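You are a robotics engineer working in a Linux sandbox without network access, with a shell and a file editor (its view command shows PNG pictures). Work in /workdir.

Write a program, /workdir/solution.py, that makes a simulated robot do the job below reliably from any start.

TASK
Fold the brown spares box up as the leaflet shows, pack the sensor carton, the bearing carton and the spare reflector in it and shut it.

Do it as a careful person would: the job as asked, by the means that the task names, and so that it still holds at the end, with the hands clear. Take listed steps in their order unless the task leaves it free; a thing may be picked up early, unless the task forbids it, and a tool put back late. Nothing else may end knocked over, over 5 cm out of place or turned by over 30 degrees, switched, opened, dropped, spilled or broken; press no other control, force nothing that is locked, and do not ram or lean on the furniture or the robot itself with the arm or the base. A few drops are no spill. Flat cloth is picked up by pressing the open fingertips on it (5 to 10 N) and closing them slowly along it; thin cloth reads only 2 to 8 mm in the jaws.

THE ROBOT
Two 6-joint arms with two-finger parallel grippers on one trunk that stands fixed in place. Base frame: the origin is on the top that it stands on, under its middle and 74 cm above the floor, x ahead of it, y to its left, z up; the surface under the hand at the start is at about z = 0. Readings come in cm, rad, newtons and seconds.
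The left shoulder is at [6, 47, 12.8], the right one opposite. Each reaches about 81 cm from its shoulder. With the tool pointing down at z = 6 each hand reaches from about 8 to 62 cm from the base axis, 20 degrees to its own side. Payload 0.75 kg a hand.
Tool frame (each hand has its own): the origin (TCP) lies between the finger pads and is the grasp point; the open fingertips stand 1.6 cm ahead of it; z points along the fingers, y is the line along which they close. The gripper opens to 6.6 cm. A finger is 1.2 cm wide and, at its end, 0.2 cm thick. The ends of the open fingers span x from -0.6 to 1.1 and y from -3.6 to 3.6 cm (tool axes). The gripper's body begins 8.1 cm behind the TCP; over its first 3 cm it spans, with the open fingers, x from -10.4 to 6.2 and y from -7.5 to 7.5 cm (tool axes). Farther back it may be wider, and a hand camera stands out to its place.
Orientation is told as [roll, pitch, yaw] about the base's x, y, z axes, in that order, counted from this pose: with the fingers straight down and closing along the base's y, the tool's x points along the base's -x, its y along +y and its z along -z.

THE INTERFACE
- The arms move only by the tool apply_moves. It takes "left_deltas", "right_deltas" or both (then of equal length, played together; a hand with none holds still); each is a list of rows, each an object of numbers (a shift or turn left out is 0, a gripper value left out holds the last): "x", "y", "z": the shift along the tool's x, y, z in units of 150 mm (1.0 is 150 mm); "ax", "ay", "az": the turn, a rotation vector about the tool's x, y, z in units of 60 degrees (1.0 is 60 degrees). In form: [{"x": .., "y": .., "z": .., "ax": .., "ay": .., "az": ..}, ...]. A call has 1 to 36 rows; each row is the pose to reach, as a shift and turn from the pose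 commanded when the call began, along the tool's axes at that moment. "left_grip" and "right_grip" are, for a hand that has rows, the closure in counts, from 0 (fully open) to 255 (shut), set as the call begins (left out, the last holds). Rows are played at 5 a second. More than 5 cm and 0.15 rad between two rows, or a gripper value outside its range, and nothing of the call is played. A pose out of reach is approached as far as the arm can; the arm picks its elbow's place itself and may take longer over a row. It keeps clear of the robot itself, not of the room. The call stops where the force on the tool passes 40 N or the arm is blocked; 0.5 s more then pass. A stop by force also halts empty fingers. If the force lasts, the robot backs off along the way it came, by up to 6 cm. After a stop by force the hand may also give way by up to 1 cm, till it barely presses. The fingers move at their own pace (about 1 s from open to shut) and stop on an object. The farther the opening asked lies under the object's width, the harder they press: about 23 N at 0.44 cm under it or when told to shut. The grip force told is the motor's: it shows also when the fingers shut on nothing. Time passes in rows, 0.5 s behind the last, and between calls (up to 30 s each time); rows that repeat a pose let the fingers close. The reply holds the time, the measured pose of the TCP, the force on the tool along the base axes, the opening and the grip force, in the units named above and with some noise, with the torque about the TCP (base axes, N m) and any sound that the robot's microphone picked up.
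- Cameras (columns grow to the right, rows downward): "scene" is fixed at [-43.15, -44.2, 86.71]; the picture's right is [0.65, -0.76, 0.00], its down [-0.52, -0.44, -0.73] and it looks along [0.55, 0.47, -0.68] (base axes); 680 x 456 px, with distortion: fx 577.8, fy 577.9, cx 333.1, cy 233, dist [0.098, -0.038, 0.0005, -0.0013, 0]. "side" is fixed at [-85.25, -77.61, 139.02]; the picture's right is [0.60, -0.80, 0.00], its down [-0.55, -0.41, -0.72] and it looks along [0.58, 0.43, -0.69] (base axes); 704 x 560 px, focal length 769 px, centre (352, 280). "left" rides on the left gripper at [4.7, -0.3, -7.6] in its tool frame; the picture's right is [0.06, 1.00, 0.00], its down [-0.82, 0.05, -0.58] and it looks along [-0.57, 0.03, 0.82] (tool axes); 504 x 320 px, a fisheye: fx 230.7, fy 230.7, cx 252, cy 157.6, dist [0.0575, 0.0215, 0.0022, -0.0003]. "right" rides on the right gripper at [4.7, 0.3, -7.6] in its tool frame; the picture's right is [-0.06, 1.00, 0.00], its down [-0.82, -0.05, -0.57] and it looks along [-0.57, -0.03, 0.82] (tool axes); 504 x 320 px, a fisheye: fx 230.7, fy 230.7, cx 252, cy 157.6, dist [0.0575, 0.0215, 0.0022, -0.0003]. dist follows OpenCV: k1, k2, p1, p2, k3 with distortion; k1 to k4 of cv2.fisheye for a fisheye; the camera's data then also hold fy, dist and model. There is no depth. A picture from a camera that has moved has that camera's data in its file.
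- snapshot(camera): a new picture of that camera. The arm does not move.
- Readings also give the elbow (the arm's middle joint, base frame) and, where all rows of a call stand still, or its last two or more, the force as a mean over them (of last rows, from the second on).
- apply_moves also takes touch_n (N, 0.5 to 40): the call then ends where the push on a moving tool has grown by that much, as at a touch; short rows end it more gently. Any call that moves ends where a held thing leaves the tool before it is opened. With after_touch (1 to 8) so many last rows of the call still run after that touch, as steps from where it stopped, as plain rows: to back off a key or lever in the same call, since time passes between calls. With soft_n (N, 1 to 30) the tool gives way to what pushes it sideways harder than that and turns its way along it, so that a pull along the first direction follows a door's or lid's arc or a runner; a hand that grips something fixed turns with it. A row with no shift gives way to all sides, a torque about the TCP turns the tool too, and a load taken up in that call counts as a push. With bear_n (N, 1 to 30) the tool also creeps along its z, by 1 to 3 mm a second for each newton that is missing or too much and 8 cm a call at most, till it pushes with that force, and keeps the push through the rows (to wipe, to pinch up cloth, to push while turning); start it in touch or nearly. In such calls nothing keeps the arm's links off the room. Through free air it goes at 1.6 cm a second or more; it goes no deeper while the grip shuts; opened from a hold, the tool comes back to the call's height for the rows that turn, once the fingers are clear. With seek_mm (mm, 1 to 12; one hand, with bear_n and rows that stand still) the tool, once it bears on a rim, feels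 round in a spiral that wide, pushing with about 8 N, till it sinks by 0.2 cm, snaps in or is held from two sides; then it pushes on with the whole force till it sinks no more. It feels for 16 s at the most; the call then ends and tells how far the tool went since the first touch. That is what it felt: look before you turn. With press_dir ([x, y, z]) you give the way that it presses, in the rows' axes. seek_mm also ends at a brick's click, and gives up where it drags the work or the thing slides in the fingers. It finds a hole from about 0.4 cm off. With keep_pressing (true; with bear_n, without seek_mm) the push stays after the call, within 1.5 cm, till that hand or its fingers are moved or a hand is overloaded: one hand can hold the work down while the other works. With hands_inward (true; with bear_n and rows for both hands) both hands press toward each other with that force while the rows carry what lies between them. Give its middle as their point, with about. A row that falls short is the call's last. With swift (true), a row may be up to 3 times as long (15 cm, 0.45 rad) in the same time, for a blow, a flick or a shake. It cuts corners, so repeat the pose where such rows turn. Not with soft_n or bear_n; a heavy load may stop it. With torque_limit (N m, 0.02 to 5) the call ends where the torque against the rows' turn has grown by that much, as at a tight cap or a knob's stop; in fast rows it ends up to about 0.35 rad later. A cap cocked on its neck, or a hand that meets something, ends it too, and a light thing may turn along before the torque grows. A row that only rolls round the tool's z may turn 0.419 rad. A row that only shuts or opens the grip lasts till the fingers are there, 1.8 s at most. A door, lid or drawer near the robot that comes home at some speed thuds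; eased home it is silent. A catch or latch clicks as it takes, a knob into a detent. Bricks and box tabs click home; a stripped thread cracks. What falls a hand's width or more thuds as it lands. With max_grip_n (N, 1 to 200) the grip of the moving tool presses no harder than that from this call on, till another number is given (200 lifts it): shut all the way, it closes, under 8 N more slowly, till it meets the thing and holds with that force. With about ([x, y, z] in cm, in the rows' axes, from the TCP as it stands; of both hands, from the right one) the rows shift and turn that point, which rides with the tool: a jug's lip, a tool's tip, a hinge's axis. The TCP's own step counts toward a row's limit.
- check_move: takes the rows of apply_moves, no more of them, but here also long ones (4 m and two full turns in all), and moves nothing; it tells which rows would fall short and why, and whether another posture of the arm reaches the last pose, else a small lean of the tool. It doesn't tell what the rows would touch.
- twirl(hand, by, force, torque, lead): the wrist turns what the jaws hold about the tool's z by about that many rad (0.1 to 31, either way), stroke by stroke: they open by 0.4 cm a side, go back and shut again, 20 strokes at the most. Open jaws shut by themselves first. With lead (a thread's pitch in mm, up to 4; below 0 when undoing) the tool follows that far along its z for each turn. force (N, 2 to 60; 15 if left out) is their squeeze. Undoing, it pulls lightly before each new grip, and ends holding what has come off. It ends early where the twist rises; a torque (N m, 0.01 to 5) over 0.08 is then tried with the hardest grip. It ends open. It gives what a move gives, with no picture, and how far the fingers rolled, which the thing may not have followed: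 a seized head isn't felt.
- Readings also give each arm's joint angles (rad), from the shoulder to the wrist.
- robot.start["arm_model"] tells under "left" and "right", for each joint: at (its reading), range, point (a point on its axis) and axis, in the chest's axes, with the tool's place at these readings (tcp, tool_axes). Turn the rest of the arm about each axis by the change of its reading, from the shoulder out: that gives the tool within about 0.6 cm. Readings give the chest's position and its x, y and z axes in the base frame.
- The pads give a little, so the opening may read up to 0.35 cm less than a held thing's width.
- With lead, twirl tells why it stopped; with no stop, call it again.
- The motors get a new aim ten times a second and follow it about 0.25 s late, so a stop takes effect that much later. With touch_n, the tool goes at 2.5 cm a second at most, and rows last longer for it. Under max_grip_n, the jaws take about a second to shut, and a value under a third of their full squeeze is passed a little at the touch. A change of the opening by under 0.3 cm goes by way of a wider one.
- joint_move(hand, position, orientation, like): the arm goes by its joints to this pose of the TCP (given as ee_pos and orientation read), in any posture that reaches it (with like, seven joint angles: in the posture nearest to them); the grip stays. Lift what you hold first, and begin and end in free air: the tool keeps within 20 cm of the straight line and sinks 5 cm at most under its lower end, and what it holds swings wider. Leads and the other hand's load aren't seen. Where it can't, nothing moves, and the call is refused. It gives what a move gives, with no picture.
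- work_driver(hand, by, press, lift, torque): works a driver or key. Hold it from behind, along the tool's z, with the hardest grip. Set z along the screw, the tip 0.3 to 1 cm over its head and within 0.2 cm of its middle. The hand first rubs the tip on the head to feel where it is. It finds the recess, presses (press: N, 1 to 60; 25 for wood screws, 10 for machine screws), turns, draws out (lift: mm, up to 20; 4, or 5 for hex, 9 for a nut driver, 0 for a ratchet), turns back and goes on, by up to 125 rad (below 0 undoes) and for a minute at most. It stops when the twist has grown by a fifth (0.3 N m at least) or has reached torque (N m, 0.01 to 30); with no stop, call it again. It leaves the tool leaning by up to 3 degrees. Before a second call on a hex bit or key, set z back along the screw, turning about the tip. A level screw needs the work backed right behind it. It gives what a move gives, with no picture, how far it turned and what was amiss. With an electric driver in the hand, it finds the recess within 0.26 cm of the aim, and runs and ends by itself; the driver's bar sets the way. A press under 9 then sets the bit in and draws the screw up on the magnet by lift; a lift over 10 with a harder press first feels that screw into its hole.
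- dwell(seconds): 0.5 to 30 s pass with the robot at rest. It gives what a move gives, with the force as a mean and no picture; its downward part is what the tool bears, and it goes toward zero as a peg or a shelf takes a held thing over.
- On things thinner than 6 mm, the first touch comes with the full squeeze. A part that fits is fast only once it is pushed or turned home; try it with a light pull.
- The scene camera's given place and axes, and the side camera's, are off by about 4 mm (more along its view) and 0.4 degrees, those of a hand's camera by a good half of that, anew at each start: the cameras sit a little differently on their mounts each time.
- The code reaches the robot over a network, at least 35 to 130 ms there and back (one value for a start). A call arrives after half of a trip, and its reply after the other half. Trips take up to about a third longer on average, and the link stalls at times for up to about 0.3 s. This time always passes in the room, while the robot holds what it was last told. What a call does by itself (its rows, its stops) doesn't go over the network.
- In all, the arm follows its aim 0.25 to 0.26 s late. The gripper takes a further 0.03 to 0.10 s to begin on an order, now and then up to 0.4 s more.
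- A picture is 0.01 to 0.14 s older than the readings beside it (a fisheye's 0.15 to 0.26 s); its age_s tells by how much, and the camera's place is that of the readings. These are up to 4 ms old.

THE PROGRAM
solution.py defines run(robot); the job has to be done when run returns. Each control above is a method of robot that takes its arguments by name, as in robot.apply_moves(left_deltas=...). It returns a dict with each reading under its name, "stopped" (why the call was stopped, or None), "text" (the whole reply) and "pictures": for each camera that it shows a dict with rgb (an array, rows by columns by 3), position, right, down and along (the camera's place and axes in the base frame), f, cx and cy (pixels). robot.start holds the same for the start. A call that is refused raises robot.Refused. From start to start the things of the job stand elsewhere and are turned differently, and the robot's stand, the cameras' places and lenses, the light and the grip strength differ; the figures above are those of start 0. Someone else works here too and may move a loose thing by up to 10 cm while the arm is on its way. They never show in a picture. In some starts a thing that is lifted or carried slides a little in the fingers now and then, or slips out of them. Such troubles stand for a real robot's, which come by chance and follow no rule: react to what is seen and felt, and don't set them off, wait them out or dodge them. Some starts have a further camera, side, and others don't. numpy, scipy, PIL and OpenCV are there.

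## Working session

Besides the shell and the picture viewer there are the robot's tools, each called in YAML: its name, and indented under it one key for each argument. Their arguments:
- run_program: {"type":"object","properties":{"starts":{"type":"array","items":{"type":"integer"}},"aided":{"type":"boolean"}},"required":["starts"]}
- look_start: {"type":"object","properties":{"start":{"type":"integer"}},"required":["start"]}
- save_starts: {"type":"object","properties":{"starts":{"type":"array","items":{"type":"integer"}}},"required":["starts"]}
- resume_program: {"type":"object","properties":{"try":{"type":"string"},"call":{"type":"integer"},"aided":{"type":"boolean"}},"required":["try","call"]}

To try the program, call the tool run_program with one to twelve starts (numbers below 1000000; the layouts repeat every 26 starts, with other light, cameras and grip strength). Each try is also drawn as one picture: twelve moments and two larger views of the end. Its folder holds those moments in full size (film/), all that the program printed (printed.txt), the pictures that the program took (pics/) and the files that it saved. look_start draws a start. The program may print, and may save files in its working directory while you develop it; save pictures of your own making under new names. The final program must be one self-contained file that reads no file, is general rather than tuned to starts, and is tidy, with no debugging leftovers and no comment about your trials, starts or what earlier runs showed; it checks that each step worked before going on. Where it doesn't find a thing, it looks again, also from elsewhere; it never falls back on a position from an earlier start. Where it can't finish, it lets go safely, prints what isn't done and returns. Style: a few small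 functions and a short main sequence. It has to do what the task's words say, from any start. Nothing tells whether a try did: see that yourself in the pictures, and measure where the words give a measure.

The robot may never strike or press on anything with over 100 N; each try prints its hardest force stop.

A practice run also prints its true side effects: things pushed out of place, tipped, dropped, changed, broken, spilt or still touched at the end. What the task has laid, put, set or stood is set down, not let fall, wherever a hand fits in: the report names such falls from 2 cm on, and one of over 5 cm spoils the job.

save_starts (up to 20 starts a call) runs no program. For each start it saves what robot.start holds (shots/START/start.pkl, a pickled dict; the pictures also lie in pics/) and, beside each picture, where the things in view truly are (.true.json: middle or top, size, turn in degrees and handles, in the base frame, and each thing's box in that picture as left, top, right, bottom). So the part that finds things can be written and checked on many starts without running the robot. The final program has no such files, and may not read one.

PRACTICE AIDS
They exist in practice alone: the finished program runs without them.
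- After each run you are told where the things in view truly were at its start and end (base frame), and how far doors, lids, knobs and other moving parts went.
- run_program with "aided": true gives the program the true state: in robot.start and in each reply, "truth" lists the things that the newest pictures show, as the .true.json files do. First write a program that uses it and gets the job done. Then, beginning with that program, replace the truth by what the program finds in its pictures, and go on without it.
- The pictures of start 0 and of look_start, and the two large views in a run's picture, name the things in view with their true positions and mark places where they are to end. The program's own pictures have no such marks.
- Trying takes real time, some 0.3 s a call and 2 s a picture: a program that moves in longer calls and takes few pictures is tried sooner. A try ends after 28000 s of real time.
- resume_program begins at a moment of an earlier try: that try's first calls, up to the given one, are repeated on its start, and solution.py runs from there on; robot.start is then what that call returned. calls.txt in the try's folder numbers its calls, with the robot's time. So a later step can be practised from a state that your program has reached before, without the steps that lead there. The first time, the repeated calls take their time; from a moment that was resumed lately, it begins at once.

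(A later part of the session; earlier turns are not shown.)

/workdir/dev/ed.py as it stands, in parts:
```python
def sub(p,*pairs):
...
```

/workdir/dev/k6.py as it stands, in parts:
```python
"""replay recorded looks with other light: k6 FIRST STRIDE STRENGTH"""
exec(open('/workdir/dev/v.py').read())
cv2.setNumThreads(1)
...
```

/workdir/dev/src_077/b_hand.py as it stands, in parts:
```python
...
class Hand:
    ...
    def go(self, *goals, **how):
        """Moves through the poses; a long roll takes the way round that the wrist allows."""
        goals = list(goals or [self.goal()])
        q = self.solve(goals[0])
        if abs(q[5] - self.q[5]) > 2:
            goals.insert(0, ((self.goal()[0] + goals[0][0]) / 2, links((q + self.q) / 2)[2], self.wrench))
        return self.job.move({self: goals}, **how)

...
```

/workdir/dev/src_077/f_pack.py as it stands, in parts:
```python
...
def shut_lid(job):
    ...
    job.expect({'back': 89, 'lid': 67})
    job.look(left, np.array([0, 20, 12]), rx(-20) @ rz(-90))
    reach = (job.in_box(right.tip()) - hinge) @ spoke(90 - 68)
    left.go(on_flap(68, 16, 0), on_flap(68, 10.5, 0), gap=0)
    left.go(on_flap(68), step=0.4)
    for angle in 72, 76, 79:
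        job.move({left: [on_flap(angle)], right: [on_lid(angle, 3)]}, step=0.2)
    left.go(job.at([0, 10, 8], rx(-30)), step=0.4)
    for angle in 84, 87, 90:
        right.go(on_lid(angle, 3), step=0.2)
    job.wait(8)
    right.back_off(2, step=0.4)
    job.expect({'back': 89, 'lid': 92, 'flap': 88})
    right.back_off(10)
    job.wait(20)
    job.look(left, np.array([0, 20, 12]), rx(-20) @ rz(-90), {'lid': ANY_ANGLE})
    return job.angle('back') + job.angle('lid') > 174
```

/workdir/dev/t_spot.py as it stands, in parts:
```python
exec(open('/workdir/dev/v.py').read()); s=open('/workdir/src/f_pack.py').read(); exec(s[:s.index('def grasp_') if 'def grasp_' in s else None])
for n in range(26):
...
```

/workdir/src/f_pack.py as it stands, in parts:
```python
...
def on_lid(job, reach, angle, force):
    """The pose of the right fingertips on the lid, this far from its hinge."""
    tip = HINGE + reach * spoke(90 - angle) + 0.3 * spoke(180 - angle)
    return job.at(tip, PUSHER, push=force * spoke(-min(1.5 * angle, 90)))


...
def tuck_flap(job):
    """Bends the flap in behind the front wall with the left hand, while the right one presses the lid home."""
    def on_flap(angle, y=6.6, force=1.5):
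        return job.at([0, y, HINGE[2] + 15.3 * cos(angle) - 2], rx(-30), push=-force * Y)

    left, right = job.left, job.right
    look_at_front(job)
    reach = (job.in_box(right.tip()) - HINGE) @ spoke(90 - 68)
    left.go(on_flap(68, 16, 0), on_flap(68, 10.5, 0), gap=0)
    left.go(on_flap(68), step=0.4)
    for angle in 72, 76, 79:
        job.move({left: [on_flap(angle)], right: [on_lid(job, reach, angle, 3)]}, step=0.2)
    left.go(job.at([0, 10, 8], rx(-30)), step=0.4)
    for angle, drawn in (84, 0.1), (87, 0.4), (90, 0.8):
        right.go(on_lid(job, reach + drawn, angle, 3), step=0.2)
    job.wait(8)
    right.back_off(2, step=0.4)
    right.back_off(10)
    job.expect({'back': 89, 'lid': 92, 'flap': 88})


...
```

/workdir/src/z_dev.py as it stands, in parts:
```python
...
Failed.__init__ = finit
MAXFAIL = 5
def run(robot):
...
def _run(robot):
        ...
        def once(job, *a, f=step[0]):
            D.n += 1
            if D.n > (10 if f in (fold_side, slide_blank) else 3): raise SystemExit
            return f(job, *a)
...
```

```bash
cd /workdir && grep -E "draw_clear|tuck_flap" runs/080_start24/log.txt | sed -E 's/(sen|bea|lea|tra)\([^)]*\)//g; s/ w0.00.[0-9]+//g' | cut -c1-140; grep -E "shut_lid:119[3-8]" runs/077_start24/log.txt | sed -E 's/(sen|bea|spa|lea|tra)\([^)]*\)//g; s/ w0.00.[0-9]+//g' | cut -c1-110; tail -3 runs/080_start24/log.txt | cut -c1-100
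```

```text
  523 draw_clear:1108 l 3.5,31.2,4.9 e0.1,0.2,-0.1 F-0,0,-2 w6.61/0
  524 draw_clear:1109 l 3.6,31.2,5.2 e0.1,0.1,0.2 F-0,1,-1
  525 draw_clear:1110 l 3.6,31.1,3.5 e0.1,0.0,0.1 F1,0,1
  534 draw_clear:1113 l 2.8,27.8,2.2 e-0.0,-0.4,0.4 F-1,3,2 spa(20.5,21.7,1.3,81.0,0)
  535 draw_clear:1114 l 2.6,28.1,6.9 e-0.2,-0.1,0.1 F-0,0,-2
  597 tuck_flap:1213 l -0.2,10.3,8.7 e-0.2,-0.2,0.0 F-1,3,-0
  598 tuck_flap:1214 l -0.1,6.5,8.8 e-0.1,-0.1,0.1 F-1,4,0 FL=104
  599 tuck_flap:1216 l -0.2,6.5,7.6 e-0.2,-0.1,-0.1 F1,3,0 r 0.1,-1.3,7.5 e0.1,-0.1,0.0 F1,-3,4 FL=111 LID=72 BW=89
  600 tuck_flap:1216 l -0.3,6.6,6.5 e-0.3,0.0,-0.2 F-0,5,0 r 0.1,-1.2,7.0 e0.1,-0.1,0.0 F0,-4,6 FL=112 LID=77
  601 tuck_flap:1216 l -0.3,6.7,5.5 e-0.3,0.1,-0.4 F1,5,-0 r 0.1,-1.2,6.6 e0.1,-0.3,-0.1 F-0,-4,6 FL=109 LID=83 BW=86
  602 tuck_flap:1217 l -0.3,9.7,8.1 e-0.3,-0.3,0.1 F0,-3,-2 FL=92
  603 tuck_flap:1219 r 0.0,-1.0,5.8 e0.0,-0.3,-0.2 F1,1,3 LID=88
  604 tuck_flap:1219 r 0.0,-0.7,5.3 e0.0,-0.3,-0.3 F-1,-4,2 LID=90 BW=90
  605 tuck_flap:1219 r 0.0,-0.2,5.1 e0.0,-0.3,-0.2 F-1,-4,3 box 19.3,-5.6,2.0 FL=89   spa(15.9,-3.5,1.2,2.0,0)
  606 tuck_flap:1220 r 0.0,-0.1,5.1 e0.0,-0.2,-0.2 F-1,-2,3
  607 tuck_flap:1221 r 0.1,-0.9,7.1 e0.1,-0.0,0.1 F1,2,-1 LID=92 BW=87
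  608 tuck_flap:1222 r 0.0,-5.7,16.0 e0.0,-0.2,0.2 F1,-1,-2
  581 shut_lid:1193 l -0.4,9.8,8.1 e-0.4,-0.2,0.1 F2,-3,-1 FL=91
  582 shut_lid:1195 r 0.1,-1.9,5.7 e0.1,-0.5,-0.3 F0,-0,4 FL=89 LID=90
  583 shut_lid:1195 r 0.1,-1.9,5.3 e0.1,-0.5,-0.3 F-0,0,5 FL=87 LID=92
  584 shut_lid:1195 r 0.0,-1.8,5.0 e0.0,-0.4,-0.2 F1,0,6 BE+=91
  585 shut_lid:1196 r 0.0,-1.8,5.0 e0.0,-0.4,-0.2 F-0,-1,8
  586 shut_lid:1197 r -0.0,-2.7,6.8 e-0.0,-0.4,-0.2 F1,2,-2 box 19.2,-5.8,2.0 FL=85 BE+=90 LID=95   
  617 park:208 r 0.2,-6.0,20.2 e0.1,-0.2,0.2 F-0,0,-2 w0.00/26
  618 park:208 r 6.5,-34.6,24.1 e0.1,-0.0,0.1 F-3,-1,-1 w0.00/26 lea(49.7,-12.0,13.3,-94.0,0)
# 26 618 <lambda> [] 03:39:20
```

```bash
cd /workdir && python3 - <<'E'
import sys; sys.path.insert(0,'/workdir/dev')
from ed import sub
sub('f_pack.py',"""    for angle, drawn in (84, 0.1), (87, 0.4), (90, 0.8):
        right.go(on_lid(job, reach + drawn, angle, 3), step=0.2)
""","""    for angle in 84, 87, 90:
        right.go(on_lid(job, reach, angle, 3), step=0.2)
""")
sub('z_dev.py',"MAXFAIL = 5","MAXFAIL = 8","slide_blank) else 3)","slide_blank) else 3 if f is shut_lid else 5)")
E
./mk 99
```

```text
(no output)
```

run_program:
  starts: [32,52,53,54,55,63,64,68,71,75]
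  aided: true

```text
start 32: the program ran to its end; ended at 166 s after 93 calls; force stops 0; side effects: none; picture: runs/081_start32/film.png
truly, at the start (base frame, cm): brown spares box middle [11.3, -23.0, 0.2], turned -144.0 degrees; sensor carton middle [18.3, 10.1, 1.5], turned 109.0 degrees; brown spares box inside top [11.4, -23.2, 0.3], turned -144.0 degrees; bearing carton middle [26.0, 12.3, 1.4], turned 109.0 degrees; spare reflector middle [33.7, 14.5, 1.3], turned 102.0 degrees; spares tray middle [26.0, 12.3, 0.7], turned 106.0 degrees; leaflet middle [50.0, -22.8, 13.3], turned -80.0 degrees; brown spares box left lid wing middle [31.8, -33.9, 0.2], turned to 0.0 degrees (shut 90.0, open 0.0); brown spares box left back ear middle [26.4, -24.9, 0.2], turned to 0.0 degrees (shut 90.0, open 0.0); brown spares box left front ear middle [13.8, -7.8, 0.2], turned to -0.0 degrees (shut 90.0, open 0.0); brown spares box left side middle [20.2, -16.5, 0.2], turned to 0.0 degrees (shut 90.0, open 0.0); brown spares box lid middle [23.5, -39.6, 0.2], turned to 0.0 degrees (shut 90.0, open 0.0); brown spares box back wall middle [17.5, -31.6, 0.2], turned to -0.0 degrees (shut 90.0, open 0.0); brown spares box lid flap middle [29.2, -47.4, 0.2], turned to 0.0 degrees (shut 90.0, open 0.0); orange wiper middle [35.2, 35.7, 1.9], its own corners [[25.3, 33.6, 2.6], [26.5, 41.3, 0.1], [45.1, 45.6, 0.1], [32.3, 31.2, 1.0]], 28% lying open; brown spares box right lid wing middle [15.6, -45.9, 0.2], turned to 0.0 degrees (shut 90.0, open 0.0)
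truly, at the end (base frame, cm): brown spares box middle [11.3, -23.0, 0.2], turned -144.0 degrees; sensor carton middle [18.3, 10.1, 1.5], turned 109.0 degrees; brown spares box inside top [11.4, -23.2, 0.3], turned -144.0 degrees; bearing carton middle [26.0, 12.3, 1.4], turned 109.0 degrees; spare reflector middle [33.7, 14.5, 1.3], turned 102.0 degrees; orange wiper middle [35.2, 35.7, 1.9], its own corners [[25.3, 33.6, 2.6], [26.5, 41.3, 0.1], [45.1, 45.6, 0.1], [32.3, 31.2, 1.0]], 28% lying open; brown spares box lid middle [23.5, -39.6, 0.2], turned to 0.0 degrees (shut 90.0, open 0.0); brown spares box lid flap middle [29.2, -47.4, 0.2], turned to 0.0 degrees (shut 90.0, open 0.0); brown spares box left lid wing middle [31.8, -33.9, 0.2], turned to 0.0 degrees (shut 90.0, open 0.0); brown spares box right lid wing middle [15.6, -45.9, 0.2], turned to 0.0 degrees (shut 90.0, open 0.0); brown spares box back wall middle [17.5, -31.6, 0.2], turned to -0.0 degrees (shut 90.0, open 0.0); brown spares box left back ear middle [26.4, -24.9, 0.2], turned to 0.0 degrees (shut 90.0, open 0.0); brown spares box right back ear middle [8.6, -38.1, 0.2], turned to 0.0 degrees (shut 90.0, open 0.0); blue t-shirt middle [57.2, 37.6, 4.6], its own corners (two of the hem, then the upper outer ends) [[47.3, 41.9, 0.2], [50.5, 40.0, 0.1], [47.5, 33.6, 3.1], [47.5, 35.1, 0.4]], the middle of its top edge [63.0, 35.4, 7.9], 13% lying open; leaflet middle [50.0, -22.8, 13.3], turned -80.0 degrees; brown spares box left side middle [20.2, -16.5, 0.2], turned to 0.0 degrees (shut 90.0, open 0.0)
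truly, parts that move: brown spares box left lid wing turns from 90 (shut) to 0 (open) degrees: 0 at the start, 0 to 0 on the way, 0 at the end; brown spares box left back ear turns from 90 (shut) to 0 (open) degrees: 0 at the start, 0 to 0 on the way, 0 at the end; brown spares box left front ear turns from 90 (shut) to 0 (open) degrees: -0 at the start, -0 to -0 on the way, -0 at the end; brown spares box left side turns from 90 (shut) to 0 (open) degrees: 0 at the start, 0 to 0 on the way, 0 at the end; brown spares box lid turns from 90 (shut) to 0 (open) degrees: 0 at the start, 0 to 0 on the way, 0 at the end; brown spares box back wall turns from 90 (shut) to 0 (open) degrees: -0 at the start, -0 to -0 on the way, -0 at the end; brown spares box lid flap turns from 90 (shut) to 0 (open) degrees: 0 at the start, 0 to 0 on the way, 0 at the end; brown spares box right lid wing turns from 90 (shut) to 0 (open) degrees: 0 at the start, 0 to 0 on the way, 0 at the end

start 52: the program ran to its end; ended at 1241 s after 609 calls; force stops 0; side effects: none; picture: runs/081_start52/film.png
truly, at the start (base frame, cm): brown spares box middle [19.5, -9.6, 0.2], turned -175.0 degrees; sensor carton middle [10.7, 32.7, 1.5], turned -14.0 degrees; brown spares box inside top [19.5, -9.7, 0.3], turned -175.0 degrees; bearing carton middle [8.3, 25.0, 1.4], turned -14.0 degrees; spare reflector middle [5.9, 17.4, 1.3], turned -21.0 degrees; orange wiper middle [35.2, 45.7, 1.9], its own corners [[25.3, 43.6, 2.6], [26.5, 51.3, 0.1], [45.1, 55.6, 0.1], [32.3, 41.2, 1.0]], 28% lying open; brown spares box lid flap middle [22.2, -39.7, 0.2], turned to 0.0 degrees (shut 90.0, open 0.0); brown spares box left lid wing middle [31.4, -29.5, 0.2], turned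 to 0.0 degrees (shut 90.0, open 0.0); blue t-shirt middle [57.2, 47.6, 4.6], its own corners (two of the hem, then the upper outer ends) [[47.3, 51.9, 0.2], [50.5, 50.0, 0.1], [47.5, 43.6, 3.1], [47.5, 45.1, 0.4]], the middle of its top edge [63.0, 45.4, 7.9], 13% lying open; brown spares box lid middle [21.3, -30.1, 0.2], turned to 0.0 degrees (shut 90.0, open 0.0); brown spares box left back ear middle [31.4, -19.0, 0.2], turned to 0.0 degrees (shut 90.0, open 0.0); brown spares box right lid wing middle [11.4, -31.3, 0.2], turned to 0.0 degrees (shut 90.0, open 0.0); brown spares box back wall middle [20.4, -20.1, 0.2], turned to -0.0 degrees (shut 90.0, open 0.0); spares tray middle [8.3, 25.0, 0.7], turned -17.0 degrees; brown spares box left side middle [30.5, -8.6, 0.2], turned to 0.0 degrees (shut 90.0, open 0.0); leaflet middle [48.7, -5.2, 13.3], turned -106.0 degrees
truly, at the end (base frame, cm): brown spares box middle [18.7, -5.1, 0.2], turned 180.0 degrees; sensor carton middle [15.8, -8.2, 1.4], turned 0.0 degrees; brown spares box inside top [18.7, -5.3, 0.3], turned 180.0 degrees; bearing carton middle [23.0, -5.1, 1.3], turned 0.0 degrees; spare reflector middle [16.3, -2.4, 1.2], turned 0.0 degrees; orange wiper middle [35.2, 45.7, 1.9], its own corners [[25.3, 43.6, 2.6], [26.5, 51.3, 0.1], [45.1, 55.6, 0.1], [32.3, 41.2, 1.0]], 28% lying open; blue t-shirt middle [57.2, 47.6, 4.6], its own corners (two of the hem, then the upper outer ends) [[47.3, 51.9, 0.2], [50.5, 50.0, 0.1], [47.5, 43.6, 3.1], [47.5, 45.1, 0.4]], the middle of its top edge [63.0, 45.4, 7.9], 13% lying open; brown spares box left back ear middle [24.7, -13.0, 2.6], turned to 89.7 degrees (shut 90.0, open 0.0); brown spares box back wall middle [18.7, -13.4, 2.6], turned to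 87.5 degrees (shut 90.0, open 0.0); brown spares box right back ear middle [12.7, -13.0, 2.6], turned to 89.7 degrees (shut 90.0, open 0.0); spares tray middle [8.3, 25.0, 0.7], turned -17.0 degrees; brown spares box lid middle [18.7, -5.9, 4.6], turned to 94.8 degrees (shut 90.0, open 0.0); brown spares box left lid wing middle [26.9, -5.6, 2.8], turned to 90.9 degrees (shut 90.0, open 0.0); brown spares box left side middle [27.4, -5.2, 2.6], turned to 89.6 degrees (shut 90.0, open 0.0); leaflet middle [48.7, -5.2, 13.3], turned -106.0 degrees; brown spares box right lid wing middle [10.5, -5.6, 2.8], turned to 89.7 degrees (shut 90.0, open 0.0)
truly, parts that move: brown spares box lid flap turns from 90 (shut) to 0 (open) degrees: 0 at the start, -14.9 to 135.5 on the way, 84.9 at the end; brown spares box left lid wing turns from 90 (shut) to 0 (open) degrees: 0 at the start, -0.1 to 152.9 on the way, 90.9 at the end; brown spares box lid turns from 90 (shut) to 0 (open) degrees: 0 at the start, -1.1 to 94.8 on the way, 94.8 at the end; brown spares box left back ear turns from 90 (shut) to 0 (open) degrees: 0 at the start, -0.3 to 149.9 on the way, 89.7 at the end; brown spares box right lid wing turns from 90 (shut) to 0 (open) degrees: 0 at the start, 0 to 152.7 on the way, 89.7 at the end; brown spares box back wall turns from 90 (shut) to 0 (open) degrees: -0 at the start, -1.6 to 90.5 on the way, 87.5 at the end; brown spares box left side turns from 90 (shut) to 0 (open) degrees: 0 at the start, 0 to 129.8 on the way, 89.6 at the end; brown spares box right back ear turns from 90 (shut) to 0 (open) degrees: 0 at the start, -0.4 to 151.1 on the way, 89.7 at the end

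start 53: the program ran to its end; ended at 1368 s after 670 calls; force stops 0; side effects: none; picture: runs/081_start53/film.png
truly, at the start (base frame, cm): brown spares box middle [10.5, -16.2, 0.2], turned 169.0 degrees; sensor carton middle [5.9, 30.7, 1.5], turned 2.0 degrees; brown spares box inside top [10.4, -16.3, 0.3], turned 169.0 degrees; bearing carton middle [5.8, 22.7, 1.4], turned 2.0 degrees; spare reflector middle [5.7, 14.7, 1.3], turned -5.0 degrees; orange wiper middle [30.2, 40.7, 1.9], its own corners [[20.3, 38.6, 2.6], [21.5, 46.3, 0.1], [40.1, 50.6, 0.1], [27.3, 36.2, 1.0]], 28% lying open; brown spares box left lid wing middle [16.4, -38.6, 0.2], turned to 0.0 degrees (shut 90.0, open 0.0); blue t-shirt middle [52.2, 42.6, 4.6], its own corners (two of the hem, then the upper outer ends) [[42.3, 46.9, 0.2], [45.5, 45.0, 0.1], [42.5, 38.6, 3.1], [42.5, 40.1, 0.4]], the middle of its top edge [58.0, 40.4, 7.9], 13% lying open; brown spares box left back ear middle [19.4, -28.6, 0.2], turned to 0.0 degrees (shut 90.0, open 0.0); brown spares box left side middle [21.3, -18.2, 0.2], turned to 0.0 degrees (shut 90.0, open 0.0); brown spares box lid middle [6.6, -36.4, 0.2], turned to 0.0 degrees (shut 90.0, open 0.0); leaflet middle [43.3, -7.2, 13.3], turned -98.0 degrees; brown spares box back wall middle [8.5, -26.6, 0.2], turned to -0.0 degrees (shut 90.0, open 0.0)
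truly, at the end (base frame, cm): brown spares box middle [18.9, -6.7, 0.2], turned 180.0 degrees; sensor carton middle [15.7, -10.0, 1.4], turned 0.0 degrees; brown spares box inside top [18.9, -6.8, 0.3], turned 180.0 degrees; bearing carton middle [22.8, -7.1, 1.3], turned 0.0 degrees; spare reflector middle [16.2, -4.2, 1.2], turned 0.0 degrees; orange wiper middle [30.2, 40.7, 1.9], its own corners [[20.3, 38.6, 2.6], [21.5, 46.3, 0.1], [40.1, 50.6, 0.1], [27.3, 36.2, 1.0]], 28% lying open; blue t-shirt middle [52.2, 42.6, 4.6], its own corners (two of the hem, then the upper outer ends) [[42.3, 46.9, 0.2], [45.5, 45.0, 0.1], [42.5, 38.6, 3.1], [42.5, 40.1, 0.4]], the middle of its top edge [58.0, 40.4, 7.9], 13% lying open; brown spares box left back ear middle [24.8, -14.5, 2.6], turned to 89.4 degrees (shut 90.0, open 0.0); brown spares box back wall middle [18.8, -14.9, 2.6], turned to 87.5 degrees (shut 90.0, open 0.0); brown spares box right back ear middle [12.9, -14.5, 2.6], turned to 89.4 degrees (shut 90.0, open 0.0); brown spares box lid middle [18.8, -7.4, 4.7], turned to 94.2 degrees (shut 90.0, open 0.0); brown spares box left lid wing middle [27.1, -7.1, 2.9], turned to 87.8 degrees (shut 90.0, open 0.0); leaflet middle [43.6, -7.2, 13.3], turned -98.0 degrees; brown spares box left side middle [27.5, -6.7, 2.6], turned to 89.6 degrees (shut 90.0, open 0.0); spares tray middle [5.8, 22.7, 0.7], turned -1.0 degrees; brown spares box right lid wing middle [10.7, -7.1, 2.9], turned to 91.4 degrees (shut 90.0, open 0.0)
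truly, parts that move: brown spares box left lid wing turns from 90 (shut) to 0 (open) degrees: 0 at the start, -0.1 to 148.9 on the way, 87.8 at the end; brown spares box left back ear turns from 90 (shut) to 0 (open) degrees: 0 at the start, 0 to 148.2 on the way, 89.4 at the end; brown spares box left side turns from 90 (shut) to 0 (open) degrees: 0 at the start, 0 to 133.3 on the way, 89.6 at the end; brown spares box lid turns from 90 (shut) to 0 (open) degrees: 0 at the start, -1.2 to 94.2 on the way, 94.2 at the end; brown spares box back wall turns from 90 (shut) to 0 (open) degrees: -0 at the start, -1.5 to 90.6 on the way, 87.5 at the end; brown spares box right lid wing turns from 90 (shut) to 0 (open) degrees: 0 at the start, 0 to 153.5 on the way, 91.4 at the end; brown spares box left front ear turns from 90 (shut) to 0 (open) degrees: -0 at the start, -1.3 to 145.9 on the way, 89.6 at the end; brown spares box front wall turns from 90 (shut) to 0 (open) degrees: -0 at the start, -3.1 to 90.6 on the way, 89.5 at the end

start 54: the program ran to its end; ended at 447 s after 233 calls; force stops 0; side effects: none; picture: runs/081_start54/film.png
truly, at the start (base frame, cm): brown spares box middle [19.4, -12.6, 0.2], turned -166.0 degrees; sensor carton middle [8.8, 20.6, 1.5], turned 100.0 degrees; brown spares box inside top [19.5, -12.8, 0.3], turned -166.0 degrees; bearing carton middle [16.7, 21.6, 1.4], turned 100.0 degrees; spare reflector middle [24.7, 22.6, 1.3], turned 93.0 degrees; leaflet middle [47.3, -12.3, 13.3], turned -83.0 degrees; brown spares box left side middle [30.2, -9.9, 0.2], turned to 0.0 degrees (shut 90.0, open 0.0); brown spares box left front ear middle [27.5, 0.5, 0.2], turned to -0.0 degrees (shut 90.0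, open 0.0); brown spares box left back ear middle [32.7, -20.2, 0.2], turned to 0.0 degrees (shut 90.0, open 0.0); orange wiper middle [35.2, 45.7, 1.9], its own corners [[25.3, 43.6, 2.6], [26.5, 51.3, 0.1], [45.1, 55.6, 0.1], [32.3, 41.2, 1.0]], 28% lying open; brown spares box front wall middle [16.9, -2.4, 0.2], turned to -0.0 degrees (shut 90.0, open 0.0); brown spares box wall top middle [16.2, 0.3, 0.2], turned to -0.0 degrees (shut 90.0, open 0.0); brown spares box back wall middle [22.0, -22.9, 0.2], turned to -0.0 degrees (shut 90.0, open 0.0); brown spares box inner wall middle [15.5, 2.9, 0.2], turned to 0.0 degrees (shut 90.0, open 0.0); blue t-shirt middle [57.2, 47.6, 4.6], its own corners (two of the hem, then the upper outer ends) [[47.3, 51.9, 0.2], [50.5, 50.0, 0.1], [47.5, 43.6, 3.1], [47.5, 45.1, 0.4]], the middle of its top edge [63.0, 45.4, 7.9], 13% lying open; brown spares box left lid wing middle [34.3, -30.5, 0.2], turned to 0.0 degrees (shut 90.0, open 0.0)
truly, at the end (base frame, cm): brown spares box middle [12.8, -19.9, 0.2], turned 171.0 degrees; sensor carton middle [8.8, 20.6, 1.5], turned 100.0 degrees; brown spares box inside top [12.8, -20.1, 0.3], turned 171.0 degrees; bearing carton middle [16.7, 21.6, 1.4], turned 100.0 degrees; spare reflector middle [24.7, 22.6, 1.3], turned 93.0 degrees; orange wiper middle [35.2, 45.7, 1.9], its own corners [[25.3, 43.6, 2.6], [26.5, 51.3, 0.1], [45.1, 55.6, 0.1], [32.3, 41.2, 1.0]], 28% lying open; brown spares box left lid wing middle [19.3, -42.2, 0.2], turned to 0.2 degrees (shut 90.0, open 0.0); brown spares box left back ear middle [22.0, -32.1, 0.2], turned to 0.3 degrees (shut 90.0, open 0.0); brown spares box lid middle [9.4, -40.2, 0.2], turned to 0.0 degrees (shut 90.0, open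 0.0); brown spares box left side middle [23.7, -21.7, 0.2], turned to 0.4 degrees (shut 90.0, open 0.0); brown spares box back wall middle [11.1, -30.3, 0.2], turned to -0.0 degrees (shut 90.0, open 0.0); blue t-shirt middle [57.2, 47.6, 4.6], its own corners (two of the hem, then the upper outer ends) [[47.3, 51.9, 0.2], [50.5, 50.0, 0.1], [47.5, 43.6, 3.1], [47.5, 45.1, 0.4]], the middle of its top edge [63.0, 45.4, 7.9], 13% lying open; brown spares box lid flap middle [7.9, -49.7, 0.2], turned to 0.0 degrees (shut 90.0, open 0.0); spares tray middle [16.7, 21.6, 0.7], turned 97.0 degrees; leaflet middle [47.3, -12.3, 13.3], turned -83.0 degrees; brown spares box right lid wing middle [-0.5, -38.9, 0.2], turned to 0.0 degrees (shut 90.0, open 0.0)
truly, parts that move: brown spares box left side turns from 90 (shut) to 0 (open) degrees: 0 at the start, 0 to 14.9 on the way, 0.4 at the end; brown spares box left front ear turns from 90 (shut) to 0 (open) degrees: -0 at the start, -0 to 0.3 on the way, 0.3 at the end; brown spares box left back ear turns from 90 (shut) to 0 (open) degrees: 0 at the start, 0 to 0.3 on the way, 0.3 at the end; brown spares box front wall turns from 90 (shut) to 0 (open) degrees: -0 at the start, -0 to 0.2 on the way, 0.2 at the end; brown spares box wall top turns from 90 (shut) to 0 (open) degrees: -0 at the start, -0.1 to -0 on the way, -0.1 at the end; brown spares box back wall turns from 90 (shut) to 0 (open) degrees: -0 at the start, -0 to 0.1 on the way, -0 at the end; brown spares box inner wall turns from 90 (shut) to 0 (open) degrees: 0 at the start, 0 to 0.2 on the way, 0.1 at the end; brown spares box left lid wing turns from 90 (shut) to 0 (open) degrees: 0 at the start, 0 to 0.2 on the way, 0.2 at the end
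Not done: the sides

start 55: the program ran to its end; ended at 1384 s after 649 calls; force stops 0; side effects: none; picture: runs/081_start55/film.png
truly, at the start (base frame, cm): brown spares box middle [12.8, -22.0, 0.2], turned 171.0 degrees; sensor carton middle [13.1, 16.1, 1.5], turned 176.0 degrees; brown spares box inside top [12.8, -22.1, 0.3], turned 171.0 degrees; bearing carton middle [14.1, 24.0, 1.4], turned 176.0 degrees; spare reflector middle [15.1, 31.9, 1.3], turned 169.0 degrees; brown spares box left front ear middle [25.4, -13.0, 0.2], turned to -0.0 degrees (shut 90.0, open 0.0); brown spares box inner wall middle [15.2, -6.1, 0.2], turned to 0.0 degrees (shut 90.0, open 0.0); brown spares box wall top middle [14.8, -8.8, 0.2], turned to -0.0 degrees (shut 90.0, open 0.0); brown spares box front wall middle [14.4, -11.5, 0.2], turned to -0.0 degrees (shut 90.0, open 0.0); leaflet middle [48.3, -19.1, 13.3], turned -86.0 degrees; orange wiper middle [35.2, 35.7, 1.9], its own corners [[25.3, 33.6, 2.6], [26.5, 41.3, 0.1], [45.1, 45.6, 0.1], [32.3, 31.3, 1.0]], 28% lying open; brown spares box left side middle [23.8, -23.6, 0.2], turned to 0.0 degrees (shut 90.0, open 0.0); brown spares box right front ear middle [3.5, -9.7, 0.2], turned to -0.0 degrees (shut 90.0, open 0.0); spares tray middle [14.1, 24.0, 0.7], turned 173.0 degrees; blue t-shirt middle [57.1, 37.6, 4.6], its own corners (two of the hem, then the upper outer ends) [[47.3, 41.9, 0.2], [50.5, 40.1, 0.1], [47.4, 33.6, 3.1], [47.5, 35.1, 0.4]], the middle of its top edge [63.0, 35.5, 7.9], 13% lying open; brown spares box right side middle [1.9, -20.3, 0.2], turned to 0.0 degrees (shut 90.0, open 0.0)
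truly, at the end (base frame, cm): brown spares box middle [18.9, -6.2, 0.2], turned 179.0 degrees; sensor carton middle [15.8, -9.3, 1.4], turned 179.0 degrees; brown spares box inside top [18.9, -6.4, 0.3], turned 179.0 degrees; bearing carton middle [22.4, -6.9, 1.3], turned 179.0 degrees; spare reflector middle [15.8, -3.7, 1.2], turned 180.0 degrees; orange wiper middle [35.2, 35.7, 1.9], its own corners [[25.3, 33.6, 2.6], [26.5, 41.3, 0.1], [45.1, 45.6, 0.1], [32.3, 31.3, 1.0]], 28% lying open; blue t-shirt middle [57.1, 37.6, 4.6], its own corners (two of the hem, then the upper outer ends) [[47.3, 41.9, 0.2], [50.5, 40.1, 0.1], [47.4, 33.6, 3.1], [47.5, 35.1, 0.4]], the middle of its top edge [63.0, 35.5, 7.9], 13% lying open; leaflet middle [48.3, -19.1, 13.3], turned -86.0 degrees; brown spares box left back ear middle [24.7, -14.2, 2.6], turned to 89.7 degrees (shut 90.0, open 0.0); spares tray middle [14.3, 24.6, 0.7], turned 173.0 degrees; brown spares box back wall middle [18.7, -14.5, 2.6], turned to 87.5 degrees (shut 90.0, open 0.0); brown spares box right back ear middle [12.8, -13.9, 2.6], turned to 89.7 degrees (shut 90.0, open 0.0); brown spares box lid middle [18.9, -6.9, 4.6], turned to 94.9 degrees (shut 90.0, open 0.0); brown spares box left lid wing middle [27.2, -6.9, 2.8], turned to 88.0 degrees (shut 90.0, open 0.0); brown spares box left side middle [27.6, -6.4, 2.6], turned to 89.7 degrees (shut 90.0, open 0.0); brown spares box right lid wing middle [10.7, -6.5, 2.8], turned to 88.5 degrees (shut 90.0, open 0.0)
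truly, parts that move: brown spares box left front ear turns from 90 (shut) to 0 (open) degrees: -0 at the start, -1.6 to 149.5 on the way, 89.6 at the end; brown spares box inner wall turns from 90 (shut) to 0 (open) degrees: 0 at the start, 0 to 107.2 on the way, 98 at the end; brown spares box wall top turns from 90 (shut) to 0 (open) degrees: -0 at the start, -0.3 to 98.3 on the way, 81 at the end; brown spares box front wall turns from 90 (shut) to 0 (open) degrees: -0 at the start, -1 to 90.6 on the way, 89.5 at the end; brown spares box left side turns from 90 (shut) to 0 (open) degrees: 0 at the start, 0 to 133 on the way, 89.7 at the end; brown spares box right front ear turns from 90 (shut) to 0 (open) degrees: -0 at the start, -0.9 to 149.4 on the way, 89.6 at the end; brown spares box right side turns from 90 (shut) to 0 (open) degrees: 0 at the start, 0 to 132 on the way, 89.7 at the end; brown spares box left lid wing turns from 90 (shut) to 0 (open) degrees: 0 at the start, -0.3 to 147.9 on the way, 88 at the end

start 63: the program ran to its end; ended at 1380 s after 661 calls; force stops 0; side effects: none; picture: runs/081_start63/film.png
truly, at the start (base frame, cm): brown spares box middle [13.7, -15.3, 0.2], turned 174.0 degrees; sensor carton middle [15.1, 12.5, 1.5], turned 113.0 degrees; brown spares box inside top [13.7, -15.4, 0.3], turned 174.0 degrees; bearing carton middle [22.6, 15.2, 1.4], turned 113.0 degrees; spare reflector middle [30.1, 17.9, 1.3], turned 106.0 degrees; brown spares box left front ear middle [25.9, -5.8, 0.2], turned to -0.0 degrees (shut 90.0, open 0.0); leaflet middle [48.0, -24.8, 13.3], turned -106.0 degrees; brown spares box left side middle [24.7, -16.4, 0.2], turned to 0.0 degrees (shut 90.0,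 open 0.0); spares tray middle [22.6, 15.2, 0.7], turned 110.0 degrees; brown spares box front wall middle [14.9, -4.7, 0.2], turned to -0.0 degrees (shut 90.0, open 0.0); brown spares box left back ear middle [23.6, -26.9, 0.2], turned to 0.0 degrees (shut 90.0, open 0.0); brown spares box wall top middle [15.2, -2.0, 0.2], turned to -0.0 degrees (shut 90.0, open 0.0); brown spares box inner wall middle [15.5, 0.7, 0.2], turned to 0.0 degrees (shut 90.0, open 0.0); orange wiper middle [35.2, 35.7, 1.9], its own corners [[25.3, 33.6, 2.6], [26.5, 41.3, 0.1], [45.1, 45.6, 0.1], [32.3, 31.3, 1.0]], 28% lying open; brown spares box back wall middle [12.6, -25.8, 0.2], turned to -0.0 degrees (shut 90.0, open 0.0); brown spares box left lid wing middle [21.5, -37.1, 0.2], turned to 0.0 degrees (shut 90.0, open 0.0)
truly, at the end (base frame, cm): brown spares box middle [19.7, 2.0, 0.2], turned -168.0 degrees; sensor carton middle [17.4, -1.8, 1.4], turned -168.0 degrees; brown spares box inside top [19.7, 1.9, 0.3], turned -168.0 degrees; bearing carton middle [23.8, 2.2, 1.3], turned 102.0 degrees; spare reflector middle [16.3, 3.5, 1.2], turned -168.0 degrees; brown spares box lid flap middle [21.4, -5.8, 19.3], turned to 79.4 degrees (shut 90.0, open 0.0); brown spares box lid middle [21.9, -8.3, 11.5], turned to 43.9 degrees (shut 90.0, open 0.0); brown spares box left lid wing middle [29.6, -4.7, 11.7], turned to 88.4 degrees (shut 90.0, open 0.0); brown spares box right lid wing middle [13.3, -8.3, 11.7], turned to 81.4 degrees (shut 90.0, open 0.0); spares tray middle [22.1, 18.2, 0.7], turned 102.0 degrees; brown spares box wall top middle [18.0, 9.7, 5.0], turned to 81.2 degrees (shut 90.0, open 0.0); brown spares box back wall middle [21.8, -7.4, 2.0], turned to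 50.7 degrees (shut 90.0, open 0.0); brown spares box front wall middle [17.9, 10.0, 2.6], turned to 89.5 degrees (shut 90.0, open 0.0); brown spares box left back ear middle [27.2, -4.4, 2.6], turned to 88.7 degrees (shut 90.0, open 0.0); brown spares box inner wall middle [18.1, 9.3, 2.7], turned to 97.8 degrees (shut 90.0, open 0.0); brown spares box right back ear middle [15.5, -7.0, 2.6], turned to 88.1 degrees (shut 90.0, open 0.0)
truly, parts that move: brown spares box left front ear turns from 90 (shut) to 0 (open) degrees: -0 at the start, -1.5 to 147 on the way, 89.6 at the end; brown spares box left side turns from 90 (shut) to 0 (open) degrees: 0 at the start, 0 to 131.9 on the way, 88.7 at the end; brown spares box front wall turns from 90 (shut) to 0 (open) degrees: -0 at the start, -1.4 to 90.6 on the way, 89.5 at the end; brown spares box left back ear turns from 90 (shut) to 0 (open) degrees: 0 at the start, 0 to 149.5 on the way, 88.7 at the end; brown spares box wall top turns from 90 (shut) to 0 (open) degrees: -0 at the start, -0.3 to 97.3 on the way, 81.2 at the end; brown spares box inner wall turns from 90 (shut) to 0 (open) degrees: 0 at the start, 0 to 107 on the way, 97.8 at the end; brown spares box back wall turns from 90 (shut) to 0 (open) degrees: -0 at the start, -1.6 to 90.7 on the way, 50.7 at the end; brown spares box left lid wing turns from 90 (shut) to 0 (open) degrees: 0 at the start, -0.3 to 148.9 on the way, 88.4 at the end

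start 64: the program ran to its end; ended at 1298 s after 618 calls; force stops 0; side effects: none; picture: runs/081_start64/film.png
truly, at the start (base frame, cm): brown spares box middle [12.9, -14.2, 0.2], turned -179.0 degrees; sensor carton middle [21.7, 22.4, 1.5], turned -78.0 degrees; brown spares box inside top [12.9, -14.3, 0.3], turned -179.0 degrees; bearing carton middle [13.8, 21.1, 1.4], turned -78.0 degrees; spare reflector middle [5.9, 19.8, 1.3], turned -85.0 degrees; brown spares box left front ear middle [23.9, -3.3, 0.2], turned to -0.0 degrees (shut 90.0, open 0.0); leaflet middle [44.0, -13.5, 13.3], turned -81.0 degrees; orange wiper middle [30.2, 40.7, 1.9], its own corners [[20.3, 38.6, 2.6], [21.5, 46.3, 0.1], [40.1, 50.6, 0.1], [27.3, 36.3, 1.0]], 28% lying open; brown spares box inner wall middle [12.8, 1.8, 0.2], turned to 0.0 degrees (shut 90.0, open 0.0); brown spares box wall top middle [12.8, -0.9, 0.2], turned to -0.0 degrees (shut 90.0, open 0.0); brown spares box left side middle [24.0, -14.1, 0.2], turned to 0.0 degrees (shut 90.0, open 0.0); brown spares box front wall middle [12.8, -3.6, 0.2], turned to -0.0 degrees (shut 90.0, open 0.0); blue t-shirt middle [52.1, 42.6, 4.6], its own corners (two of the hem, then the upper outer ends) [[42.3, 46.9, 0.2], [45.5, 45.1, 0.1], [42.4, 38.6, 3.1], [42.5, 40.1, 0.4]], the middle of its top edge [58.0, 40.5, 7.9], 13% lying open; spares tray middle [13.8, 21.1, 0.7], turned -81.0 degrees; brown spares box left back ear middle [24.1, -24.6, 0.2], turned to 0.0 degrees (shut 90.0, open 0.0); brown spares box back wall middle [13.0, -24.7, 0.2], turned to -0.0 degrees (shut 90.0, open 0.0)
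truly, at the end (base frame, cm): brown spares box middle [18.7, -5.5, 0.2], turned -179.0 degrees; sensor carton middle [15.6, -8.6, 1.4], turned 2.0 degrees; brown spares box inside top [18.7, -5.6, 0.3], turned -179.0 degrees; bearing carton middle [22.7, -6.0, 1.3], turned -89.0 degrees; spare reflector middle [16.3, -3.1, 1.2], turned 2.0 degrees; orange wiper middle [30.2, 40.7, 1.9], its own corners [[20.3, 38.6, 2.6], [21.5, 46.3, 0.1], [40.1, 50.6, 0.1], [27.3, 36.3, 1.0]], 28% lying open; blue t-shirt middle [52.1, 42.6, 4.6], its own corners (two of the hem, then the upper outer ends) [[42.3, 46.9, 0.2], [45.5, 45.1, 0.1], [42.4, 38.6, 3.1], [42.5, 40.1, 0.4]], the middle of its top edge [58.0, 40.5, 7.9], 13% lying open; brown spares box left back ear middle [24.8, -13.1, 2.6], turned to 89.7 degrees (shut 90.0, open 0.0); leaflet middle [45.1, -14.1, 13.3], turned -84.0 degrees; brown spares box back wall middle [18.9, -13.7, 2.6], turned to 87.5 degrees (shut 90.0, open 0.0); brown spares box right back ear middle [12.9, -13.4, 2.6], turned to 89.7 degrees (shut 90.0, open 0.0); spares tray middle [13.8, 21.1, 0.7], turned -81.0 degrees; brown spares box lid middle [18.7, -6.2, 4.7], turned to 94.7 degrees (shut 90.0, open 0.0); brown spares box left lid wing middle [26.9, -5.7, 2.8], turned to 87.8 degrees (shut 90.0, open 0.0); brown spares box left side middle [27.3, -5.2, 2.6], turned to 89.6 degrees (shut 90.0, open 0.0); brown spares box right lid wing middle [10.4, -6.1, 2.8], turned to 88.2 degrees (shut 90.0, open 0.0)
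truly, parts that move: brown spares box left front ear turns from 90 (shut) to 0 (open) degrees: -0 at the start, -1.3 to 147.3 on the way, 89.6 at the end; brown spares box inner wall turns from 90 (shut) to 0 (open) degrees: 0 at the start, 0 to 107 on the way, 98.9 at the end; brown spares box wall top turns from 90 (shut) to 0 (open) degrees: -0 at the start, -0.4 to 98.1 on the way, 80.1 at the end; brown spares box left side turns from 90 (shut) to 0 (open) degrees: 0 at the start, 0 to 132.3 on the way, 89.6 at the end; brown spares box front wall turns from 90 (shut) to 0 (open) degrees: -0 at the start, -2.1 to 90.6 on the way, 89.5 at the end; brown spares box left back ear turns from 90 (shut) to 0 (open) degrees: 0 at the start, -0.5 to 150.2 on the way, 89.7 at the end; brown spares box back wall turns from 90 (shut) to 0 (open) degrees: -0 at the start, -1.2 to 90.7 on the way, 87.5 at the end; brown spares box left lid wing turns from 90 (shut) to 0 (open) degrees: 0 at the start, 0 to 144.6 on the way, 87.8 at the end

start 68: the program ran to its end; ended at 1217 s after 600 calls; force stops 0; side effects: none; picture: runs/081_start68/film.png
truly, at the start (base frame, cm): brown spares box middle [15.7, 1.9, 0.2], turned 179.0 degrees; sensor carton middle [25.9, 30.8, 1.5], turned 78.0 degrees; brown spares box inside top [15.7, 1.7, 0.3], turned 179.0 degrees; bearing carton middle [33.6, 28.8, 1.4], turned 78.0 degrees; spare reflector middle [41.4, 26.8, 1.3], turned 71.0 degrees; spares tray middle [33.6, 28.8, 0.7], turned 75.0 degrees; orange wiper middle [35.2, 50.7, 1.9], its own corners [[25.3, 48.6, 2.6], [26.5, 56.3, 0.1], [45.1, 60.6, 0.1], [32.3, 46.2, 1.0]], 28% lying open; brown spares box inner wall middle [16.0, 17.9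, 0.2], turned to 0.0 degrees (shut 90.0, open 0.0); brown spares box left front ear middle [27.0, 12.4, 0.2], turned to -0.0 degrees (shut 90.0, open 0.0); brown spares box wall top middle [16.0, 15.2, 0.2], turned to -0.0 degrees (shut 90.0, open 0.0); brown spares box lid flap middle [15.1, -28.3, 0.2], turned to 0.0 degrees (shut 90.0, open 0.0); brown spares box left lid wing middle [25.3, -19.2, 0.2], turned to 0.0 degrees (shut 90.0, open 0.0); blue t-shirt middle [57.2, 52.6, 4.6], its own corners (two of the hem, then the upper outer ends) [[47.3, 56.9, 0.2], [50.5, 55.0, 0.1], [47.5, 48.6, 3.1], [47.5, 50.1, 0.4]], the middle of its top edge [63.0, 50.4, 7.9], 13% lying open; brown spares box front wall middle [15.9, 12.5, 0.2], turned to -0.0 degrees (shut 90.0, open 0.0); leaflet middle [48.7, -7.1, 13.3], turned -79.0 degrees; brown spares box lid middle [15.3, -18.7, 0.2], turned to 0.0 degrees (shut 90.0, open 0.0)
truly, at the end (base frame, cm): brown spares box middle [19.8, -6.9, 0.2], turned -180.0 degrees; sensor carton middle [16.8, -10.1, 1.4], turned 0.0 degrees; brown spares box inside top [19.8, -7.1, 0.3], turned -180.0 degrees; bearing carton middle [24.0, -7.2, 1.3], turned 90.0 degrees; spare reflector middle [17.3, -4.4, 1.2], turned 0.0 degrees; orange wiper middle [35.2, 50.7, 1.9], its own corners [[25.3, 48.6, 2.6], [26.5, 56.3, 0.1], [45.1, 60.6, 0.1], [32.3, 46.2, 1.0]], 28% lying open; spares tray middle [33.6, 28.8, 0.7], turned 75.0 degrees; blue t-shirt middle [57.2, 52.6, 4.6], its own corners (two of the hem, then the upper outer ends) [[47.3, 56.9, 0.2], [50.5, 55.0, 0.1], [47.5, 48.6, 3.1], [47.5, 50.1, 0.4]], the middle of its top edge [63.0, 50.4, 7.9], 13% lying open; brown spares box left back ear middle [25.8, -14.7, 2.6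], turned to 89.4 degrees (shut 90.0, open 0.0); brown spares box back wall middle [19.8, -15.2, 2.6], turned to 87.5 degrees (shut 90.0, open 0.0); brown spares box right back ear middle [13.9, -14.8, 2.6], turned to 89.4 degrees (shut 90.0, open 0.0); brown spares box lid middle [19.8, -7.6, 4.8], turned to 93.9 degrees (shut 90.0, open 0.0); brown spares box left lid wing middle [28.0, -7.3, 2.9], turned to 89.0 degrees (shut 90.0, open 0.0); brown spares box left side middle [28.4, -6.9, 2.6], turned to 89.6 degrees (shut 90.0, open 0.0); leaflet middle [48.7, -7.1, 13.3], turned -79.0 degrees; brown spares box right lid wing middle [11.6, -7.4, 2.9], turned to 90.0 degrees (shut 90.0, open 0.0)
truly, parts that move: brown spares box inner wall turns from 90 (shut) to 0 (open) degrees: 0 at the start, 0 to 106.9 on the way, 99.1 at the end; brown spares box left front ear turns from 90 (shut) to 0 (open) degrees: -0 at the start, -1 to 143.9 on the way, 89.6 at the end; brown spares box wall top turns from 90 (shut) to 0 (open) degrees: -0 at the start, -0.4 to 98.3 on the way, 79.9 at the end; brown spares box lid flap turns from 90 (shut) to 0 (open) degrees: 0 at the start, -17 to 135.1 on the way, 85.8 at the end; brown spares box left lid wing turns from 90 (shut) to 0 (open) degrees: 0 at the start, -0.2 to 157.1 on the way, 89 at the end; brown spares box front wall turns from 90 (shut) to 0 (open) degrees: -0 at the start, -1.7 to 90.5 on the way, 89.5 at the end; brown spares box lid turns from 90 (shut) to 0 (open) degrees: 0 at the start, -0.9 to 93.9 on the way, 93.9 at the end; brown spares box right lid wing turns from 90 (shut) to 0 (open) degrees: 0 at the start, 0 to 153.6 on the way, 90 at the end

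start 71: the program ran to its end; ended at 1373 s after 674 calls; force stops 0; side effects: none; picture: runs/081_start71/film.png
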